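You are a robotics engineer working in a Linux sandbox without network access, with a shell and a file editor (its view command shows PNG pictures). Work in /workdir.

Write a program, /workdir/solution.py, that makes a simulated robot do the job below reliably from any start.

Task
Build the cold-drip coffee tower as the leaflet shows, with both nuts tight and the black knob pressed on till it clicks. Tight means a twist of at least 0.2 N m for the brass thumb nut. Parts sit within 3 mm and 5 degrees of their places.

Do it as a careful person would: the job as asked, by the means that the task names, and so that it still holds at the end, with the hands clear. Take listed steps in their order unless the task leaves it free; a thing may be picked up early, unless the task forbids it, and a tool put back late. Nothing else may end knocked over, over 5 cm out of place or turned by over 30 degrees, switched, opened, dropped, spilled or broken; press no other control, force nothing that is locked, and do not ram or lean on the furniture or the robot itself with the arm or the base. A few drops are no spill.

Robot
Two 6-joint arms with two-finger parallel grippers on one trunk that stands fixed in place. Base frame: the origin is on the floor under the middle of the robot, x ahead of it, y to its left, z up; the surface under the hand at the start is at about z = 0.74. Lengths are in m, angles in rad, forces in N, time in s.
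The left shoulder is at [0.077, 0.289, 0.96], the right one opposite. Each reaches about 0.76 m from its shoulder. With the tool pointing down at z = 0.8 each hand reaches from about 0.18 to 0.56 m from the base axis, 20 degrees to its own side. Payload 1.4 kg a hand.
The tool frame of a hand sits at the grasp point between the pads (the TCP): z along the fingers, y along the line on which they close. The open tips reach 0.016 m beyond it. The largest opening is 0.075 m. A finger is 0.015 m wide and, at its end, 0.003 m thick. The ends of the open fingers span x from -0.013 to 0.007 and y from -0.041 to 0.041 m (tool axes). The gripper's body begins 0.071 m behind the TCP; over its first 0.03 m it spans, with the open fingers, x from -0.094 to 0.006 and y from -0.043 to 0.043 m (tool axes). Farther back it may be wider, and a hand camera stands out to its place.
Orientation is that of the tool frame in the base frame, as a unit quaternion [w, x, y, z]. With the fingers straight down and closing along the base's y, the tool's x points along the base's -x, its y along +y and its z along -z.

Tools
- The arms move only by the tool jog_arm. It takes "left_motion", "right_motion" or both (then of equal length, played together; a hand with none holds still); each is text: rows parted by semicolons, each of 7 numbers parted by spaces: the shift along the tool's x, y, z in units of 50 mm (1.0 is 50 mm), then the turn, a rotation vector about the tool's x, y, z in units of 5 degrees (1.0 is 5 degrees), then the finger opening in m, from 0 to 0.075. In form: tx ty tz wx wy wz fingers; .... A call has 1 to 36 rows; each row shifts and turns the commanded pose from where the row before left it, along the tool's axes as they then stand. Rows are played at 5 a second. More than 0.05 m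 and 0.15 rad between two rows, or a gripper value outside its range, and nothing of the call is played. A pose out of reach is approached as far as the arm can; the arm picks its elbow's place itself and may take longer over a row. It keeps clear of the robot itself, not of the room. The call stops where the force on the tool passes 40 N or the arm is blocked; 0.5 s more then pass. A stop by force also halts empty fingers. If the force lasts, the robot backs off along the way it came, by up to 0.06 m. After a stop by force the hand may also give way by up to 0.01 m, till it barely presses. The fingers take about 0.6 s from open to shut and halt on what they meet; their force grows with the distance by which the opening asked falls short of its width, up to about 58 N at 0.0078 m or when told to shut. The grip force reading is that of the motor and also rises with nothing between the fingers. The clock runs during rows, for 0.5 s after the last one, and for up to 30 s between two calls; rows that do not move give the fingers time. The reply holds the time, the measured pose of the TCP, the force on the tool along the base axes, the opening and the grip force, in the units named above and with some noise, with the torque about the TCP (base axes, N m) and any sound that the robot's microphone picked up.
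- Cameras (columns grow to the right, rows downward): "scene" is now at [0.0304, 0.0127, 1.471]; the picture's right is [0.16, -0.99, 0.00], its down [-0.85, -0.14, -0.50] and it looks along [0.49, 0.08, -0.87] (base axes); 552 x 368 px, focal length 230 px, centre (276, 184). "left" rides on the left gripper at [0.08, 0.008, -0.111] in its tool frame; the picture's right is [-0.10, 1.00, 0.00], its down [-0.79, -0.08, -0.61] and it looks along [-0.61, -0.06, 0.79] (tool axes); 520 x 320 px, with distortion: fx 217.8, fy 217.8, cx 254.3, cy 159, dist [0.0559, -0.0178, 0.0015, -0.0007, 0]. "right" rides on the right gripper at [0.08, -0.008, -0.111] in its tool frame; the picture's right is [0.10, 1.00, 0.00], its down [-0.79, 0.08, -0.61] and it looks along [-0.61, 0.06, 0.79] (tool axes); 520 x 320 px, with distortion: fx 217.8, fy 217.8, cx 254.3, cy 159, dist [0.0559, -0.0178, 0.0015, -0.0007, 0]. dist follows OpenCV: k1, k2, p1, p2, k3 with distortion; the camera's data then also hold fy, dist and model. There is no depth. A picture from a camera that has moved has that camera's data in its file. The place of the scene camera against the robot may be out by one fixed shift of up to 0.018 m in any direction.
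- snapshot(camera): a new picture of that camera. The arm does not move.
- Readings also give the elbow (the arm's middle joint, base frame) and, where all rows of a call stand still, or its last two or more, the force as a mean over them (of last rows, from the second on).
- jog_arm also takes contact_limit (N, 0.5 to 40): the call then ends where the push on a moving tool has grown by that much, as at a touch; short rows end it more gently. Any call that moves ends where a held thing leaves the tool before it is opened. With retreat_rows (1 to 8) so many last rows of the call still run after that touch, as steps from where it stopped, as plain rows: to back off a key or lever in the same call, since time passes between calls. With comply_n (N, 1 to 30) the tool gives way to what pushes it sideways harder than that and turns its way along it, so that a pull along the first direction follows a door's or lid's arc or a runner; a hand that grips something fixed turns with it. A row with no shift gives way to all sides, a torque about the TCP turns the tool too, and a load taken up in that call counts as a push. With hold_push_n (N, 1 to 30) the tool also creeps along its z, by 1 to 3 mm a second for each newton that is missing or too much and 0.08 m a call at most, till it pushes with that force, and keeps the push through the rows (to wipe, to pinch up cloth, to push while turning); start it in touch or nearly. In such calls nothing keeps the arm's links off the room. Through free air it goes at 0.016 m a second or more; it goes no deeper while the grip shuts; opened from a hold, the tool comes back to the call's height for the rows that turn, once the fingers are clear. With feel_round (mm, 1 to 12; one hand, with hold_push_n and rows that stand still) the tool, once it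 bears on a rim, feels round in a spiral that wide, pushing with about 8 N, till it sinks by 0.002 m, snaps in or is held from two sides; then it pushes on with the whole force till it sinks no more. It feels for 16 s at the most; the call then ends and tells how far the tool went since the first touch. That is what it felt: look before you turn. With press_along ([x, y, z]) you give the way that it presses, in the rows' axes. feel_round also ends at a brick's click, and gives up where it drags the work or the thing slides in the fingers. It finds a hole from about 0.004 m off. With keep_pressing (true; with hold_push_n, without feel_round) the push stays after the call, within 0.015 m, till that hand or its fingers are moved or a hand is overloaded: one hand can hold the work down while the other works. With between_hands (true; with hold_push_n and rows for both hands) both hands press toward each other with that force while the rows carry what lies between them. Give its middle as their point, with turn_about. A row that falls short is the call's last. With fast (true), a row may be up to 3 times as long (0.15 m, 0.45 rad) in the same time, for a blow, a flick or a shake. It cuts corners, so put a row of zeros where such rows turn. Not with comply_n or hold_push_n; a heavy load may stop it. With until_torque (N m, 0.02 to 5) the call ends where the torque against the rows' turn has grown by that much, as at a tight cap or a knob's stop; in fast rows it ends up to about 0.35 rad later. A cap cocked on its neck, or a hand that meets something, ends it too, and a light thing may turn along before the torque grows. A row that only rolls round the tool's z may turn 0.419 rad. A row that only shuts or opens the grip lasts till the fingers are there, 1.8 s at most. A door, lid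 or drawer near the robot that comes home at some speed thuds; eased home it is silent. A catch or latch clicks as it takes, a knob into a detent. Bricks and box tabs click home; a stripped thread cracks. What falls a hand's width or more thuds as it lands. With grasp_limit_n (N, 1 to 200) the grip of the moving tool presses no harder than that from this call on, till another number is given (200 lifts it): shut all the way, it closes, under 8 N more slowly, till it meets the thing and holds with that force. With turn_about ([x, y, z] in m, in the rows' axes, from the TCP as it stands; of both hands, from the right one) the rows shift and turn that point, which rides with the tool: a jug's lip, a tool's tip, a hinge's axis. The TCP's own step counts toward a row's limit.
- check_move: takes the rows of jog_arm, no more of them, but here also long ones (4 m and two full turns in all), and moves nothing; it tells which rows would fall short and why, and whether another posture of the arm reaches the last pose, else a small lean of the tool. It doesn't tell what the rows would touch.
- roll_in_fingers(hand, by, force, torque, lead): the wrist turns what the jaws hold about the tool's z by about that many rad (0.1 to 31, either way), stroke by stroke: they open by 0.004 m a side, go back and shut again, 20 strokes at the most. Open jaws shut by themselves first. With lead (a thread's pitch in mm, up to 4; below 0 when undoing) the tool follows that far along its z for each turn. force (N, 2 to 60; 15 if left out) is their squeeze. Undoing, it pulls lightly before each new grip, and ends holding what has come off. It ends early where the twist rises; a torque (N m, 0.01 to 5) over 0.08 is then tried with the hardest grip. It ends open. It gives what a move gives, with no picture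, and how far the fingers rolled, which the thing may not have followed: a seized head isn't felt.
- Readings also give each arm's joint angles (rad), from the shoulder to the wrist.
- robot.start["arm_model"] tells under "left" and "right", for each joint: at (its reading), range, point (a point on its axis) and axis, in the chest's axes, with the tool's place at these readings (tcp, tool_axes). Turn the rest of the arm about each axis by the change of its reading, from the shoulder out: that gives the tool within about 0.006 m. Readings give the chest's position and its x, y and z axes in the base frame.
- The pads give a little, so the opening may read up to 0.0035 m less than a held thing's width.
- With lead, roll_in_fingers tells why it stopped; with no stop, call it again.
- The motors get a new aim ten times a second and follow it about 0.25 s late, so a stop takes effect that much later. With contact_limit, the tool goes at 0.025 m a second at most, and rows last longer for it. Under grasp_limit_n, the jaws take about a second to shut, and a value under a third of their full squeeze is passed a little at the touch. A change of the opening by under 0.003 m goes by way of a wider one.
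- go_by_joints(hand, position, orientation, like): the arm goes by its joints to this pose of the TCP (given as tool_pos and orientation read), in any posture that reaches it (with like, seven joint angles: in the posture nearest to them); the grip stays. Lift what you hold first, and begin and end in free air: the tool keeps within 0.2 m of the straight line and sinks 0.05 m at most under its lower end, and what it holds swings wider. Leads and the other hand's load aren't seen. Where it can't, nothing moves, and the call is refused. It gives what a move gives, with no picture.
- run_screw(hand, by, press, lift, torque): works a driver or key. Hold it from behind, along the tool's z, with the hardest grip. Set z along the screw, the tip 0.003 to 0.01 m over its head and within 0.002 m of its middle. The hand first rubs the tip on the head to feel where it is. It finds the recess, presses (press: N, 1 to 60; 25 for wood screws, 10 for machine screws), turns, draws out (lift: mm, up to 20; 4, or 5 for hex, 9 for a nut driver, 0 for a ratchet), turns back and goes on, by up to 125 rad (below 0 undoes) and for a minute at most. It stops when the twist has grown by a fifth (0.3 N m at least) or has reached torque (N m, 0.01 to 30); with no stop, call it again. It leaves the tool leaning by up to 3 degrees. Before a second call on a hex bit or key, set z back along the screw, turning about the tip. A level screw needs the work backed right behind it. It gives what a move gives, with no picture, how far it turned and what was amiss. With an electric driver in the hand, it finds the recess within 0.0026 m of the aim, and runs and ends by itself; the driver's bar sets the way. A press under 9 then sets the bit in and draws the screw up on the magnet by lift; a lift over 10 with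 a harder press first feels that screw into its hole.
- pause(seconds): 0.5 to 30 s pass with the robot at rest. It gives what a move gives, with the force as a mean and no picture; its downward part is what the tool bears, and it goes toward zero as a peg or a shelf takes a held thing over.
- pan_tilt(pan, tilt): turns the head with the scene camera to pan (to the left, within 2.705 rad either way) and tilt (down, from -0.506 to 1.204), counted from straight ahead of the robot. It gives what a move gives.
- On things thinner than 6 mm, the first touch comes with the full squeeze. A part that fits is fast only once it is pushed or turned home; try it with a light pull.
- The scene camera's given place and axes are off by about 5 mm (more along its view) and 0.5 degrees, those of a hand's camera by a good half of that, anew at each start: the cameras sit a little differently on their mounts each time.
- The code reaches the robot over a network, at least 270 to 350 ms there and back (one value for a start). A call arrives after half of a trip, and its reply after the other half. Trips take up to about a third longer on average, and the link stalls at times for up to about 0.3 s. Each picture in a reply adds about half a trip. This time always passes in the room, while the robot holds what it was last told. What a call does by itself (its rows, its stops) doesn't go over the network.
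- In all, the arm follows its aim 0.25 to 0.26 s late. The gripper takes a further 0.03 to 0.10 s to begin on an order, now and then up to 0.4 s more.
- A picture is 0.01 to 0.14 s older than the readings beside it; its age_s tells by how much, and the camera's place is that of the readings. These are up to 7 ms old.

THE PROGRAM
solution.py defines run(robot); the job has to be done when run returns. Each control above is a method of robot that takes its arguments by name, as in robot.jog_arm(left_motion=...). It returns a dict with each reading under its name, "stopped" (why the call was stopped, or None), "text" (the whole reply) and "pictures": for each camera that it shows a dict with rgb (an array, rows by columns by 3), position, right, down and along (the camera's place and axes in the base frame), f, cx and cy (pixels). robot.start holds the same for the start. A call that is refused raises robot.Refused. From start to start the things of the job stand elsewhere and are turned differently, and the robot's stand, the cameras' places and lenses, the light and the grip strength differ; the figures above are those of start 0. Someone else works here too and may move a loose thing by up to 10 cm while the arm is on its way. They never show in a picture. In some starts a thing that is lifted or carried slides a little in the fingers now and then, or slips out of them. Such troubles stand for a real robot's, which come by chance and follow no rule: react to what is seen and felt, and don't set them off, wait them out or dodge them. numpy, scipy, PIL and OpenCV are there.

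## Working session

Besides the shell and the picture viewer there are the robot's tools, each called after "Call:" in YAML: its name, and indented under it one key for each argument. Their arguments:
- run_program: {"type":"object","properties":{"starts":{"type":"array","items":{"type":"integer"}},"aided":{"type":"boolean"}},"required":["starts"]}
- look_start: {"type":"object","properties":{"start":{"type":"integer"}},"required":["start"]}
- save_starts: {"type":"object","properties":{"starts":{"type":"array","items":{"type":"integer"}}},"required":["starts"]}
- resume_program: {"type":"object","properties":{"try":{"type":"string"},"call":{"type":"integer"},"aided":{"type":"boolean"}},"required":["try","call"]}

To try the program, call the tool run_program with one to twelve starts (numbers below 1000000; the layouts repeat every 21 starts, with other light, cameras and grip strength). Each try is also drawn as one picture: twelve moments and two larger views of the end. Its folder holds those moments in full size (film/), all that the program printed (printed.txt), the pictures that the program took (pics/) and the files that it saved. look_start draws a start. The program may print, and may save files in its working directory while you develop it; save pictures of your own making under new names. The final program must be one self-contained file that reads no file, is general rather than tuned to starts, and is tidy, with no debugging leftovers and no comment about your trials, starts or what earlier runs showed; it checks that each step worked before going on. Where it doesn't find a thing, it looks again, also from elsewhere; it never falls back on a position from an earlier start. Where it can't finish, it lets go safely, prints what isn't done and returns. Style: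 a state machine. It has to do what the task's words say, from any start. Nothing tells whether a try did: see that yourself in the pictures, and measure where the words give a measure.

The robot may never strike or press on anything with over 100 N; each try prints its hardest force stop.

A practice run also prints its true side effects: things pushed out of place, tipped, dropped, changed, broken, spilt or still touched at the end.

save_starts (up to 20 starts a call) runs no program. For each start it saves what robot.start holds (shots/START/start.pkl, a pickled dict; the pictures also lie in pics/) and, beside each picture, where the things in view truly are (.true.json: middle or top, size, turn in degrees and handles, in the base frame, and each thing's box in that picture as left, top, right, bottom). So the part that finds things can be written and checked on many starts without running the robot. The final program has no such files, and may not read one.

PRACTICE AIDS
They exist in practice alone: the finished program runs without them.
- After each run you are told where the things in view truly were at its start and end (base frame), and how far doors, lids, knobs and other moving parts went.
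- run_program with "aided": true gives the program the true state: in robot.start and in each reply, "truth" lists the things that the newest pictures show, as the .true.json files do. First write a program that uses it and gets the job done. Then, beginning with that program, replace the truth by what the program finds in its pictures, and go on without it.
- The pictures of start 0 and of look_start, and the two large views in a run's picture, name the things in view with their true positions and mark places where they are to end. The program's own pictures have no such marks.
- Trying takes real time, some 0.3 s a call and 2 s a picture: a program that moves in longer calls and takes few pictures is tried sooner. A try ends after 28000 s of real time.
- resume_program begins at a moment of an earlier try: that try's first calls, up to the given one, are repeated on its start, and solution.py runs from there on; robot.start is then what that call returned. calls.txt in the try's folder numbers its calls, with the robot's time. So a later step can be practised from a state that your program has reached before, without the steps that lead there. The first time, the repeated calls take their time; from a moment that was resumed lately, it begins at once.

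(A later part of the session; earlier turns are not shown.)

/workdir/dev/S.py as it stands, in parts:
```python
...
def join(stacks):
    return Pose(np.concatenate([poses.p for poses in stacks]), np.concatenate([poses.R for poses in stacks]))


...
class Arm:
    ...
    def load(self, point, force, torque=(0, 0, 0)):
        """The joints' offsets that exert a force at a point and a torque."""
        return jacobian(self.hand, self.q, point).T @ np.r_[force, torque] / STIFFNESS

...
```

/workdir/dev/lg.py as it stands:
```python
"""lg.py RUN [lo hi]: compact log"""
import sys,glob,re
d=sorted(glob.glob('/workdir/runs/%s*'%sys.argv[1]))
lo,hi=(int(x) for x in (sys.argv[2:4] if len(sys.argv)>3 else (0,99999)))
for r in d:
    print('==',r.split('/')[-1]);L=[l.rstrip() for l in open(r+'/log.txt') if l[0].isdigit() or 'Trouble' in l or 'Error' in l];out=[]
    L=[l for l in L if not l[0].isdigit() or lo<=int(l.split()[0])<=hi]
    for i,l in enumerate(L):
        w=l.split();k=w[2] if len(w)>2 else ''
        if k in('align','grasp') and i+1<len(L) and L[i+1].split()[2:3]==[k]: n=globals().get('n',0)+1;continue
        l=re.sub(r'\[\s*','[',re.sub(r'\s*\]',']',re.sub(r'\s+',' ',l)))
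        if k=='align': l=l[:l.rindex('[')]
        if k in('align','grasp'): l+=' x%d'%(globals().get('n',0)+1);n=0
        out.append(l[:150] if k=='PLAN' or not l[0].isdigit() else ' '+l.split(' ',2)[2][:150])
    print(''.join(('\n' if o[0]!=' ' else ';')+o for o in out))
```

```bash
cd /workdir; tail -n 70 runs/024_start21/solution.py; cat dev/st.py dev/show.py dev/t5.py; cat runs/024_start21/log.txt | tail -n 60 | cut -c1-220
```

```text
    TAP = Tap(robot)
    if RESUME:
        import glob
        path = sorted(glob.glob('/workdir/runs/%s/state/%04d_%s.pkl' % RESUME))[0]; TAP.calls = RESUME[1]
        b = load(path, TAP); return b, getattr(b, path[:-4].split('/')[-1][5:])
    b = Builder(TAP); return b, b.survey
def run(robot):
    b, state = begin(robot); t = time.time()
    try:
        state = PREPARE(b) or state
        while state:
            dump(b, state.__name__)
            if UNTIL(b, state.__name__): break
            state = b.step(state) if hasattr(b, 'step') else state()
    except Exception:
        dump(b, 'failed'); note(traceback.format_exc()); print(traceback.format_exc().split('\n')[-2][:200])
    finally:
        note('END real %.0f cpu %.0f' % (time.time() - t, time.process_time())); pickle.dump(TAP.rec[1:], open('rec.pkl', 'wb'))
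RESUME = None
UNTIL = lambda b, state: False
PREPARE = lambda b: None
RESUME=('021_start21',384,'choose')
def PREPARE(b):
    for a in b.arms.values(): a.anchor(); a.friction=Friction(a.hand)
    for j in b.jobs:
        if j.body: j.body.pose=Pose([*j.body.pose.p[:2],j.place[2]],turn(2,j.body.pose.yaw))
    for body in b.world.bodies: body.pieces=SHAPES[body.kind]
    old=b.enter
    def enter(): return exp(b) if b.job.kind=='nut' else old()
    Builder.enter0=Builder.enter; old=b.enter0
    Builder.enter=lambda s: exp(s) if s.job.kind=='nut' else s.enter0()
    Builder.enter.__name__='enter'
def exp(b):
    arm,job,w,plan=b.arm,b.job,b.world,b.plan
    note('sweep',plan.sweep/DEG)
    dip = jacobian(arm.hand, arm.q, b.point)[2, 1]
    step = (job.entry - 0.004 - b.offset()[2]) / dip * np.eye(6)[1]
    arm.press(arm.q + np.outer(np.arange(1, 6) / 5, step), b.point, [0, 0, 0], rest=1)
    note('enter',b.offset()/MM,arm.reading('wrist_force'))
    arm.press(arm.line(b.carrying(job.entry-.008), pace=0.003), b.point, -2 * UP)
    note('press',b.offset()/MM,arm.reading('wrist_force'))
    for d in (.004,0.001):
        arm.press(arm.line(b.carrying(max(d,b.offset()[2]-.003)), pace=0.003), b.point, -2 * UP)
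        note('press',b.offset()/MM,arm.reading('wrist_force'))
    b.touched();b.look();note('look',b.eyes.fit(b.body),b.offset()/MM)
    hold=b.body.pose.inverse();hold=Pose(hold.p,hold.R)
    def arc(a,c,h,h2=None):
        n=int(abs(c-a)/.135)+3;t=np.linspace(0,1,n+1)[1:];t=.75*t+.25*(1-np.cos(np.pi*t))/2
        return arm.readings(plan.tool(b.seat().p+UP*(h+t*((h if h2 is None else h2)-h))[:,None],plan.leave_yaw+a+(c-a)*t))
    def here(): return (arm.tool@plan.hold.inverse()).p-b.seat().p
    h=here()[2];S=plan.sweep
    arm.press(arc(0,S,h),b.point,-2*UP,rest=1);note('back',here()/MM,arm.reading('wrist_force'),arm.reading('torque')*10)
    h=here()[2]
    arm.press(arc(S,-S,h),b.point,-2*UP,rest=1);note('fwd',here()/MM,arm.reading('wrist_force'),arm.reading('torque')*10)
    b.touched();b.look();note('look',b.eyes.fit(b.body),b.offset()/MM)
    h=b.offset()[2]
    arm.fingers(.042)
    w.put(b.body,b.base,Pose(job.place+h*UP),spread(3e-4,.002,.02,1e-3))
    for k in range(45):
        arm.drive(arc(-S,S,h))
        m=here()
        if k<3 or k%3==0:
            b.touched();w.loosen(b.body,spread(2e-4,1e-3,.01,0));b.look();h=b.offset()[2]
            note('LOOK',k,b.eyes.fit(b.body),b.offset()/MM,w.pose(b.body).tilt/DEG,w.pose(b.base).p/MM,w.pose(b.base).yaw/DEG,here()/MM)
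            if h<.0012 or k>8 and h>.0125: break
        arm.play([arm.friction.aim(arm.q)],0.0,grasp_limit_n=8)
        path=arc(S,-S,h,h-.0004)
        arm.press(path,b.point,[0,0,0],rest=1);h-=.0004
        note('stroke',k,m/MM,here()/MM,(path[-1]-arm.q)/MM,arm.width/MM,arm.reading('wrist_force'),arm.reading('torque')*10)
        arm.play([arm.friction.aim(arm.q)],.042)
"""offline loading of state dumps"""
import S,pickle,glob,time
from S import *
np.set_printoptions(precision=2,suppress=True,linewidth=200)
def load(run,call,state='*'):
    path=sorted(glob.glob('/workdir/runs/%s*/state/%04d_%s.pkl'%(run,call,state)))[0]
    class U(pickle.Unpickler):
        def persistent_load(s,i): return {'c':vars(S),'s':SHAPES,'g':GRIPS}[i[0]][i[1]]
    b=U(open(path,'rb')).load()
    return b
"""show.py RUN [k] n1 n2 ... : overlays of the pictures taken at those calls"""
import sys,glob,pickle,cv2,numpy as np
d=sorted(glob.glob('/workdir/runs/%s*'%sys.argv[1]))[-1];args=sys.argv[2:];raw='raw' in args;crop=[a[2:] for a in args if a.startswith('c=')];args=[a for a in args if a[0].isdigit()]
F=sorted(glob.glob(d+'/see/*.pkl'));num=lambda f:int(f.split('/')[-1][:4]);fs=[]
for a in args:
    lo,hi=(a.split('-')*2)[:2] if '-' not in a else a.split('-');fs+=[f for f in F if int(lo)<=num(f)<=int(hi)]
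ims=[]
for f in fs:
    cam,png,dots=pickle.load(open(f,'rb'));im=cv2.imdecode(png,1)[:,:,::-1];H,W=im.shape[:2];sg=1 if cam=='scene' else -1
    if crop:
        P=[p for (k,_),(p,fit) in dots.items() if k==crop[0]]
        if not P: continue
        p=max(P,key=len);c=(p.min(0)+p.max(0))/2;h=max(np.ptp(p,axis=0).max()/2*1.25+8,30);size=(400,400);s=200/h
    else: k=1.5 if len(fs)<=4 else 1;size=(int(520*k),int(320*k));s=k;c=np.array([W,H])/2-.5
    M=np.array([[sg*s,0,size[0]/2-sg*s*c[0]],[0,sg*s,size[1]/2-sg*s*c[1]]])
    im=cv2.warpAffine(im,M,size,flags=cv2.INTER_CUBIC);im=(255*(im/255.)**.75).astype(np.uint8)
    if not raw:
        for (k,_),(p,fit) in dots.items():
            for x,y in p@M[:,:2].T+M[:,2]: cv2.circle(im,(int(round(x)),int(round(y))),1 if s>2.5 else 0,(0,0,255) if fit>=.4 else (255,0,255),-1)
    cv2.putText(im,'%d %s'%(num(f),cam),(4,16),0,.55,(0,255,255),2);ims.append(im)
cols=min(len(ims),4 if crop else 2 if len(fs)<=4 else 3)
while len(ims)%cols: ims.append(ims[0]*0)
cv2.imwrite('/workdir/tmp/a.png',np.vstack([np.hstack(ims[i:i+cols]) for i in range(0,len(ims),cols)]))
from viz import *
import sys,t3
def world(s):
    w=pickle.load(open(f'../tmp/w{s}.pkl','rb'));fresh=World(data.survey(s)[0][2])
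    for h in SIDE: w.arms[h].fingers,w.arms[h].palm=fresh.arms[h].fingers,fresh.arms[h].palm
    for b in w.bodies: b.pieces=SHAPES[b.kind]
    return w
if __name__=='__main__':
  for s in map(int,sys.argv[1:]):
    w=world(s);base=w.of_kind('base')[0];out=[];t=time.time()
    for job in leaflet_jobs():
        seat=w.pose(base)@Pose(job.place);C=[b for b in w.of_kind(job.kind) if not b.built]
        P=sorted([p for b in C for p in plans(w,b,job.grip,seat,job.entry)],key=lambda p:p.cost)
        b=P[0].body if P else C[0];w.put(b,base,Pose(job.place),spread(1e-3,1e-3,.01,.01));b.built=True
        out.append(job.kind[:4]+(':%s%d %.1f+%.1f'%(P[0].hand[0],*P[0].note) if P else ':NONE'))
    print(s,'%.0fs'%(time.time()-t),' '.join(out),flush=True)
428 1003 CHECK upper shelf 0.68 [ 0.8  0.5 -0.6] 1.54 [0.3 0.2 0.2]
428 1003 PLAN nut 1 left 40 0.10 8.30 -48.00 -37.09
436 1025 approach 0.86 [-1.  -1.   0.4]
437 1028 grasp miss [ 0.1 -1.6  0.3]
438 1030 grasp miss [-1.4  1.  -1.7]
439 1032 grasp miss [ 0.2  0.4 -0.5]
440 1034 width 23.40 16.1 [ 0.4 -0.2  0.4]
445 1048 amiss filter 0.32
445 1048 carry 0.70 [-1.7 -0.5 31.7] [ 8.3 -0.1 21.2] 0.19
448 1052 amiss filter 0.32
448 1052 align 0.64 [-1.8  0.5 18.7] 0.51 [ 0.   7.5  0.  -6.7  4.   0. ] [0.2 0.3 0.2]
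449 1055 align 0.64 [-0.1 -0.  19.3] 0.24 [0.  6.8 0.  0.2 0.4 0. ] [0.3 0.3 0.3]
449 1055 sweep 60.00
450 1057 enter [-0.1 -0.2 14.9] [0.1 0.2 0.3]
451 1059 press [0.7 0.8 8. ] [ 2.5 -2.9  1.3]
452 1061 press [-0.8 -1.3  6.8] [0.5 0.7 3.1]
453 1063 press [0.6 0.4 6.5] [-1.6  0.3  6.5]
455 1063 amiss filter 0.33
455 1063 look 0.65 [-0.1 -0.2  7.9]
456 1068 back [-3.4 -1.3  7.8] [-1.6  3.   0.6] [ 0.1 -0.1 -3. ]
457 1073 fwd [1.5 4.6 7. ] [-3.4  1.6 -0.4] [ 0.3 -0.5  0.4]
459 1073 amiss filter 0.27
459 1073 look 0.65 [1.2 3.6 8.5]
463 1081 amiss filter 0.25
463 1081 LOOK 0 0.64 [0.1 0.1 7.6] 0.33 [448.   51.4 739.9] 94.91 [ 2.9 -0.1  9.4]
465 1089 stroke 0 [ 2.6 -2.   9.3] [ 2.1 -0.3  7.7] [ -0.5   9.9 -16.8  22.4 -12.1  -9. ] 25.10 [-2.8  1.2  0.3] [0.3 0.6 0.9]
469 1095 amiss filter 0.28
469 1095 LOOK 1 0.62 [0.1 0.1 7.1] 0.26 [448.2  51.3 739.9] 94.94 [-0.2  1.7  8.2]
471 1103 stroke 1 [-0.9  0.8  7.4] [2.2 4.5 7.4] [  4.4   5.7  -3.    0.1 -22.5 -11.7] 23.90 [-3.5  1.8  0.7] [ 0.2 -0.1  0.5]
475 1110 amiss filter 0.27
475 1110 LOOK 2 0.58 [0.1 0.  7. ] 0.58 [448.1  51.5 739.9] 94.91 [-0.6  0.8  6.8]
477 1118 stroke 2 [-0.4  1.   6.5] [2.2 2.1 5.3] [  1.4  -7.3  10.5  -5.3 -13.1  -7.1] 25.20 [-3.9  1.5 -0.4] [0.3 0.1 0.6]
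481 1125 amiss filter 0.27
481 1125 LOOK 3 0.62 [0.1 0.1 6.5] 0.49 [448.   51.3 739.9] 94.93 [ 1. -0.  7.]
483 1133 stroke 3 [ 0.6 -0.9  6.7] [2.4 2.9 6.1] [  3.   10.8 -17.   14.4 -16.9  -4.4] 23.50 [-3.5  1.3  0.5] [ 0.2 -0.2  0.5]
487 1146 stroke 4 [-0.1  0.6  7.5] [2.2 1.2 6.4] [ 3.7 -2.4  6.7 -0.7 -3.7 -8.7] 25.20 [-3.5  1.2 -0.1] [-0.1  0.1  0.4]
491 1161 stroke 5 [0.2 1.3 4.3] [2.4 3.4 3.9] [  2.1  -9.3  16.3 -12.2 -19.7  -8.5] 23.80 [-3.7  1.9 -0.1] [ 0.7 -0.2  0.5]
495 1168 amiss filter 0.32
495 1168 LOOK 6 0.59 [0.2 0.  5.4] 0.41 [447.9  51.3 739.9] 94.96 [0.2 1.9 7.6]
497 1176 stroke 6 [-0.4  0.9  7.1] [2.5 3.8 6. ] [  4.   -0.8   9.4  -6.6 -20.  -11.1] 23.70 [-3.8  2.3 -0.3] [0.3 0.  0.4]
501 1191 stroke 7 [0.8 0.4 5.6] [2.4 0.6 4.3] [  0.8   1.4  -3.4  10.5  -9.6 -11.3] 25.60 [-3.2  0.4 -0.1] [0.3 0.5 0.3]
505 1204 stroke 8 [ 0.  -2.   3.1] [2.4 4.8 0.8] [  3.5  -3.6  -0.5  -3.8 -21.6  -1.2] 23.70 [-3.5  1.6 -1. ] [0.6 0.3 0.4]
509 1210 amiss filter 0.33
509 1210 LOOK 9 0.53 [0.3 0.1 4.3] 0.86 [448.3  51.1 739.9] 95.03 [-0.9  0.9  3.6]
511 1219 stroke 9 [-0.7  0.6  3.2] [1.9 2.5 2.4] [  2.4 -10.9  16.6 -12.2 -12.8  -6.6] 25.40 [-3.9  2.1  0.4] [ 0.8 -0.1  1. ]
515 1232 stroke 10 [0.  2.1 4.5] [1.6 2.  3.2] [  1.6  -9.8  18.9 -12.6 -12.3 -11.7] 23.80 [-1.9  0.8  0.4] [0.4 0.1 0.7]
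519 1246 stroke 11 [ 0.2 -1.4  3.1] [2.  2.1 1.8] [ 3.   0.  -3.8  4.8 -9.5 -8.3] 25.40 [-2.8  1.1 -0.3] [0.3 0.5 0.5]
523 1253 amiss filter 0.32
523 1253 LOOK 12 0.52 [0.2 0.1 3. ] 0.99 [448.2  51.1 739.9] 95.16 [-0.8  1.5  2. ]
525 1262 stroke 12 [-0.9  1.1  1.6] [1.9 4.2 1.7] [  4.3  -3.6   7.   -8.2 -18.2  -9.5] 23.70 [-2.4  0.8  1. ] [0.3 0.  0.4]
529 1275 stroke 13 [2.3 0.9 3.9] [ 1.4 -0.8  2.5] [ -1.1 -10.4  19.5  -7.8  -5.2 -11.6] 25.40 [-3.   0.6  0.5] [0.  0.4 0.5]
533 1289 stroke 14 [-2.2 -1.9  0.8] [2.  4.6 0.2] [  5.6   7.1 -15.5   7.7 -14.7  -6.3] 23.60 [-2.4  2.   0. ] [0.3 0.6 0.5]
537 1295 amiss filter 0.32
537 1295 LOOK 15 0.59 [0.1 0.1 1.7] 0.55 [448.1  51.  739.9] 95.17 [0.6 2.3 2.7]
539 1304 stroke 15 [0.1 1.4 2.3] [1.7 0.5 1.4] [  2.8 -11.3  20.6 -11.   -3.9  -9.2] 25.20 [-3.3  0.  -0.3] [0.2 0.2 0.8]
543 1316 stroke 16 [-0.3 -0.4 -0.1] [ 2.3  4.4 -1.1] [  3.8  -7.9  11.7 -12.4 -19.5  -6. ] 23.70 [-3.7  2.4 -0.1] [0.5 0.3 0.3]
547 1330 stroke 17 [0.6 0.2 1.6] [1.8 0.  0.2] [ -0.1  -4.9   7.9   2.9  -9.1 -22.1] 25.60 [-3.3  0.6 -1.4] [0.3 0.1 1. ]
551 1337 amiss filter 0.31
551 1337 LOOK 18 0.56 [0.  0.1 0.5] 0.36 [448.3  51.  739.9] 95.13 [0.5 0.5 0.7]
551 1337 END real 876 cpu 22
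```

```bash
cd /workdir; python3 dev/lg.py 021_start21 | cut -c1-900; python3 dev/lg.py 021_start23 | cut -c1-700
```

```text
== 021_start21

13 27 PLAN cork mat left 10 0.20 13.10 -48.00 5.67; approach 0.73 [-0.6 -1.7 0.]; grasp miss [0.9 -0.5 -0.] x2; width 58.20 17.4 [0.5 0.6 0.]; carry 0.63 [-0.5 -1.7 166.3] [2.2 -0.1 19.3] 3.15; align 0.66 [1.3 -0.5 9.7] 1.21 [0. 10.7 0. -2.7 -1.4 0.]  x8; enter [-1. 1.2 -2.6] [-0.8 0.5 1.1]; press [-0.3 1.3 -4.2] [-2.4 1.7 2.2]; release 0.00 60.40 58.80; CHECK cork mat 0.72 [0.8 -0.2 0.1] 2.47 [0.3 0.2 0.4]
47 107 PLAN carafe left 60 0.60 2.30 -54.00 5.73; approach 0.61 [-1.4 0.3 -0.1]; grasp miss [-0.2 0.4 -1.2] x5; width 56.90 16.8 [0.1 -0. 0.2]; carry 0.64 [-10.7 -2.8 19.2] [38.4 -0. 27.8] 1.14; align 0.71 [1.6 -0.1 3.2] 0.16 [0. 5.8 0. 2.1 -5.9 0.]  x8; enter [-0.6 -0.4 0.3] [-0.7 0.8 1.3]; press [0.2 -0.7 -0.1] [0. -0.4 2.6]; release 3.50 60.50 60.70; CHECK carafe 0.66 [-1.2 0.7 0.7] 0.18 [0.3 0.2 0.2]
85 193 PLAN funnel lid left 50 0.50 6.70 -66.00 -6.75; approach 0.81 [-3.5 0.9 -1.2]; grasp miss [-0.3 0.8 -0.7] x2; width 56.20 16.8 [-0. -0.4 0.3]; carry 0.62 [-11.7 -6.6 57.4] [12.4 0. 23.] 3.70; align 0.62 [1.7 -1.4 13.6] 0.68 [0. 17.1 0. 0.4 -0.3 0.]  x5; enter [-0.8 1.2 -4.2] [-1. 0.1 0.6]; press [0.3 1.5 -6.9] [-0.7 -0.7 2.5]; release 0.00 58.40 57.80; CHECK funnel lid 0.75 [-1.6 0.2 0.4] 0.25 [0.3 0.2 0.2]
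115 263 PLAN lower pillar 1 right 60 0.30 1.50 6.00 41.03; approach 0.67 [-0.5 -0.2 -2.5]; grasp miss [-0. 0.3 -0.8] x2; width 17.00 27.0 [0. -0.1 0.1]; amiss needle 0.32; carry 0.89 [-1.8 -2.9 230.2] [68.3 -0. 43.4] 0.46; amiss needle 0.34; align 0.89 [-0.5 -0.3 221.7] 0.37 [0. 12.6 0. -1.3 0. 0.]  x3; enter [-0.3 0.2 -5.] [-1.5 -0.6 0.3]; press [-1.3 -1.8 -14.4] [2.5 2.6 0.5]; lower [-1.6 -0.2 -0.4] [0.5 -0.4 3.]; lower2 [-0.9 -1. -1.3] [-1.9 -0.9 4.6]; release 4.29 20.89 21.00; CHECK lower pillar 1 0.67 [-1. 1. 0.2] 1.99 [0.9 0.9 0.3]
145 338 PLAN lower pillar 2 left 60 0.20 1.60 -30.00 -25.02; approach 0.52 [0.7 0.8 2.7]; grasp miss [-0.2 0.2 -0.8] x2; width 16.40 27.6 [-0.3 -0.6 0.2]; carry 0.89 [-0.1 -0.9 232.8] [67.4 -0.2 44.3] 0.30; align 0.89 [-0.2 0.6 220.3] 0.30 [0. 11. 0. -1. -2.2 0.]  x3; enter [0.5 0.2 -3.9] [-1.6 1.9 -0.4]; press [-0.7 2.2 -12.6] [2.2 -0.5 1.]; lower [0.8 -1. 4.6] [0.5 0. 1.2]; lower2 [0.3 1.6 -1.3] [0.8 -0.5 1.6]; release 4.04 20.64 20.30; CHECK lower pillar 2 0.69 [-0.1 0.8 -0.] 1.23 [1.1 0.7 0.3]
176 421 PLAN lower shelf left 25 0.50 0.50 -6.00 -1.80; approach 0.79 [-0.5 0.3 0.3]; grasp miss [0.8 0.3 0.3] x1; width 30.40 0.0 [0.3 0. 0.4]; carry 0.72 [1.2 -0.9 141.3] [3.9 -0.2 19.7] 0.27; align 0.75 [-0.1 0.2 132.3] 0.36 [0. 14.3 0. 0.8 0.1 3.8]  x7; enter [0.3 -0.1 -4.6] [-1.2 1.2 -1.2]; press [-0.3 -0.9 -12.1] [3.6 -2.1 -0.1]; lower [-0.1 -0.9 3.7] [0.2 0. 0.8]; lower2 [1. 0.9 -0.] [-0.7 0.1 5.]; release 10.66 12.00 13.00; CHECK lower shelf 0.70 [0.2 -0.5 -0.1] 0.76 [0.2 0.2 0.2]
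208 499 PLAN lower collar left 10 0.30 1.70 -66.00 5.25; approach 0.75 [0.1 1.2 1.]; grasp miss [-0.6 0.6 -0.1] x4; width 49.20 15.9 [0. -0.1 0.1]; carry 0.65 [1.6 -0.3 60.8] [4.7 -0. 24.] 1.17; align 0.65 [0.9 -0.9 12.5] 0.69 [0. 10.1 0. 1. 1.2 0.]  x6; enter [-1.8 0.9 -8.2] [-1.5 1.8 1.2]; press [-0.7 -0.4 -7.2] [4. -2.3 1.5]; release 4.62 53.22 53.20; CHECK lower collar 0.65 [1. -0.4 0.1] 1.63 [0.2 0.2 0.2]
241 575 PLAN amber cylinder left 20 0.10 0.40 -18.00 -78.91; approach 0.76 [-2.2 -0.3 -2.2]; grasp miss [0.9 0.1 -0.6] x1; width 50.40 15.8 [0.1 -0.3 0.1]; carry 0.55 [1.6 0.6 31.4] [17.3 0. 55.3] 0.86; align 0.61 [1.6 -0.6 23.8] 0.62 [0. 14.3 0. 1.3 -1.3 0.]  x3; enter [-1.5 1.5 -9.5] [-2. 0.9 -1.1]; lower [0.5 -0. 6.1] [2.4 -1.6 -0.1]; lower2 [-1. 0.2 0.1] [-0.4 -0.3 4.6]; release 15.17 64.00 64.20; CHECK amber cylinder 0.66 [1. 1.8 1.2] 0.41 [0.2 0.3 0.2]
267 639 PLAN filter disc left 20 0.60 1.00 48.00 -36.75; approach 0.67 [-0.8 -1.2 0.3]; grasp miss [-0.6 -0.7 -0.3] x2; width 12.20 21.0 [0.1 -0. 0.1]; carry 0.64 [0.5 1.7 58.] [15.8 -0.1 48.4] 0.96; align 0.68 [0. -0.4 51.8] 0.55 [0. 14.4 0. -1.1 1.7 0.]  x3; enter [-0.2 0.6 -4.] [-1.5 0.7 -0.9]; press [-0.5 0.9 -11.2] [1.7 -1.9 0.8]; lower [1.1 -2.2 6.9] [2.5 -1.6 0.6]; lower2 [0.6 0.9 0.6] [-1. 0.4 7.1]; release 11.20 22.20 21.70; CHECK filter disc 0.54 [0.4 2.9 2.3] 0.81 [0.2 0.2 0.2]
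296 709 PLAN drip dish left 20 0.10 13.00 6.00 -36.81; approach 0.89 [-0.3 -1.9 -0.7]; grasp miss [0.8 0.1 -0.] x2; width 51.20 16.7 [0.1 0.2 0.1]; amiss pillar 0.30; carry 0.55 [1.7 0.9 18.8] [4.5 0.1 23.4] 1.34; amiss pillar 0.34; align 0.53 [0.9 -0.2 9.9] 0.04 [0. 10.3 0. 1.5 -1.3 0.]  x3; enter [-0. 0.3 -5.3] [-3.2 1.7 0.1]; press [-0. 0.5 -3.9] [1.6 -0.8 1.2]; release 6.26 56.86 57.10; CHECK drip dish 0.67 [1.5 2. 1.4] 0.34 [0.2 0.2 0.2]
323 772 PLAN upper pillar 1 right 35 0.30 1.60 0.00 35.23; approach 0.64 [-0.7 0.9 -3.9]; grasp miss [-0.5 -0.1 -2.2] x5; width 17.10 28.4 [1.1 0.4 1.2]; carry 0.75 [2.6 -2.6 130.4] [46.6 -0.5 66.9] 0.45; align 0.81 [-0.4 -0.7 122.5] 0.12 [0. 14.2 0. -1.6 -1.4 0.]  x2; enter [-0.3 -0. -6.2] [-1.3 -1.4 -1.6]; press [-1.7 -1.6 -15.4] [3. 2.2 2.2]; lower [-1.5 0. 0.3] [0.7 -0.8 1.3]; lower2 [-1.1 -0.3 -0.9] [1.7 0.9 4.7]; release 4.72 21.32 21.10; CHECK upper pillar 1 0.70 [0. 0.1 0.8] 0.58 [0.3 0.3 0.2]
357 850 PLAN upper pillar 2 right 50 0.70 1.60 -30.00 47.60; approach 0.74 [-2.6 -1.4 -4.2]; grasp miss [0.1 0.5 0.5] x1; width 16.00 27.9 [0.2 0. 0.2]; amiss needle 0.32; carry 0.87 [1.7 -3.7 132.7] [59.5 0.7 52.5] 0.60; amiss needle 0.30; align 0.88 [-0.1 0.5 120.4] 0.27 [0. 7.6 0. 1.8 1.9 0.]  x2; enter [0.1 0.4 -1.6] [-1.5 -1. 0.6]; press [-1.2 -0.8 -15.4] [2.5 2.8 -0.2]; lower [-0.4 -0.8 1.1] [0.1 -0.3 0.9]; lower2 [0.3 -0.4 0.1] [2.3 2.7 3.2]; release 4.55 21.15 21.00; amiss needle 0.28; CHECK upper pillar 2 0.78 [0. 0.2 0.2] 0.14 [0.3 0.3 0.2]
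384 912 PLAN upper shelf left 30 0.50 0.20 -78.00 -68.39; Traceback (most recent call last):; raise Trouble(f"the {self.hand} arm is held back")
<run_path>.Trouble: the left arm is held back; END real 1322 cpu 91
== 021_start23

13 27 PLAN cork mat right -15 6.70 3.80 108.00 173.93; REPLY ["right hand out of reach, approached as far as the arm can: row 12 (row 12: the arm would meet the robot's body; short by 0.006 m and 0.0 rad)"; Traceback (most recent call last):; raise Trouble(f"the {self.hand} arm fell short")
<run_path>.Trouble: the right arm fell short; END real 66 cpu 11
```

```bash
cd /workdir; ls runs/021_start21 runs/024_start21; cat runs/024_start21/printed.txt | head; python3 - <<'E'
import pickle
r=pickle.load(open('runs/021_start21/rec.pkl','rb'))
for n,kw,rep in r[-3:]:
    print(n,list(rep.keys()));
    if 'truth' in rep: print(rep['truth'][:3])
print(r[-4][2]['text'])
E
```

```text
runs/021_start21:
calls.txt
drive.txt
film
film.png
log.txt
pics
printed.txt
rec.pkl
see
solution.py
state

runs/024_start21:
calls.txt
drive.txt
film
film.png
log.txt
pics
printed.txt
rec.pkl
see
solution.py
state
snapshot ['stopped', 'text', 'taken', 'truth']
[{'name': 'tower base', 'centre': [0.447, 0.054, 0.857], 'size': [0.164, 0.096, 0.234], 'yaw': -85.0, 'tilt': 0, 'foot_top_z': [0.74, 0.974]}, {'name': 'cork mat', 'centre': [0.447, 0.054, 0.763], 'size': [0.06, 0.06, 0.01], 'yaw': 152.0, 'tilt': 0, 'foot_top_z': [0.758, 0.768]}, {'name': 'glass carafe', 'centre': [0.446, 0.053, 0.797], 'size': [0.058, 0.058, 0.058], 'yaw': -141.0, 'tilt': 0, 'foot_top_z': [0.768, 0.826]}]
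jog_arm ['stopped', 'text', 'time', 'left_tool_pos', 'left_orientation', 'left_wrist_force', 'left_torque', 'left_opening', 'left_grasp_force', 'left_joint angles', 'left_elbow', 'right_tool_pos', 'right_orientation', 'right_wrist_force', 'right_torque', 'right_opening', 'right_grasp_force', 'right_joint angles', 'right_elbow', "right joints allow a turn about the tool's z of", 'chest position', 'chest axes', 'head pan, tilt', 'truth']
[{'name': 'tower base', 'centre': [0.447, 0.054, 0.857], 'size': [0.164, 0.096, 0.234], 'yaw': -85.0, 'tilt': 0, 'foot_top_z': [0.74, 0.974]}, {'name': 'cork mat', 'centre': [0.447, 0.054, 0.763], 'size': [0.06, 0.06, 0.01], 'yaw': 152.0, 'tilt': 0, 'foot_top_z': [0.758, 0.768]}, {'name': 'glass carafe', 'centre': [0.446, 0.053, 0.797], 'size': [0.058, 0.058, 0.058], 'yaw': -141.0, 'tilt': 0, 'foot_top_z': [0.768, 0.826]}]
jog_arm ['stopped', 'text', 'time', 'left_tool_pos', 'left_orientation', 'left_wrist_force', 'left_torque', 'left_opening', 'left_grasp_force', 'left_joint angles', 'left_elbow', 'right_tool_pos', 'right_orientation', 'right_wrist_force', 'right_torque', 'right_opening', 'right_grasp_force', 'right_joint angles', 'right_elbow', "left joints allow a turn about the tool's z of", 'chest position', 'chest axes', 'head pan, tilt', 'truth']
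[{'name': 'tower base', 'centre': [0.447, 0.054, 0.857], 'size': [0.164, 0.096, 0.234], 'yaw': -85.0, 'tilt': 0, 'foot_top_z': [0.74, 0.974]}, {'name': 'cork mat', 'centre': [0.447, 0.054, 0.763], 'size': [0.06, 0.06, 0.01], 'yaw': 152.0, 'tilt': 0, 'foot_top_z': [0.758, 0.768]}, {'name': 'glass carafe', 'centre': [0.446, 0.053, 0.797], 'size': [0.058, 0.058, 0.058], 'yaw': -141.0, 'tilt': 0, 'foot_top_z': [0.768, 0.826]}]
taken
```

```bash
cd /workdir; python3 - <<'E'
import glob,pickle,numpy as np
for run in ['021_start21','021_start22','021_start25','024_start21','025_start21']:
    out=[]
    for f in sorted(glob.glob('runs/%s/see/*.pkl'%run)):
        cam,png,d=pickle.load(open(f,'rb'))
        b=[(len(p),fit) for (k,s),(p,fit) in d.items() if k=='base']
        if b and b[0][0]>=25: out.append('%s%s:%d'%(f.split('/')[-1][1:4],cam[0],100*b[0][1]))
    print(run,' '.join(out[::2] if len(out)>60 else out))
E
```

```text
021_start21 003s:74 005r:61 009r:69 013r:67 018s:60 027l:70 031l:59 046l:62 051l:87 054l:93 066r:69 070r:71 085r:70 090s:69 099l:72 103l:66 114l:74 120s:66 133r:58 144r:80 151s:67 165r:65 176r:69 189l:79 192l:79 207l:66 212l:64 215l:71 225r:77 229r:77 241r:76 246s:56 254l:84 257l:67 266l:74 272s:56 282r:76 285r:76 296r:76 301s:59 311r:74 314r:77 323r:76 342r:61 345r:67 356r:55 362s:60 374l:68
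021_start22 003s:75 005r:65 009r:63 013r:65 018s:72 027r:69 031r:64 041r:72 049s:67 061r:66 065r:61 079r:64 084s:64 095r:79 098r:78 109r:83 116s:69 128r:77 146r:79 153s:62 169r:63 186r:48 203l:74 206l:75 217l:60 222l:65 225l:62 233r:63 237r:57 248r:63 253s:66 261l:68 264l:74 274l:55 279l:57 282l:67 289r:62 292r:65 303r:66 308s:66 318l:72 321l:80 329l:80 335s:66 348r:51 358r:73 372r:78 391l:43
021_start25 003s:64 004l:68 005r:61 008l:59 009r:62 012l:64 013r:68 017l:68 020l:58 023l:67 024s:72 026l:61 033l:73 034r:61 037l:58 038r:57 052l:60 053r:62 057l:77 058s:84 060l:81 066l:50 067r:65 070l:57 071r:63 080l:71 081r:63
024_start21 391l:59 392s:52 394l:37 398l:53 399s:51 401l:40 411r:75 414r:68
025_start21 
```

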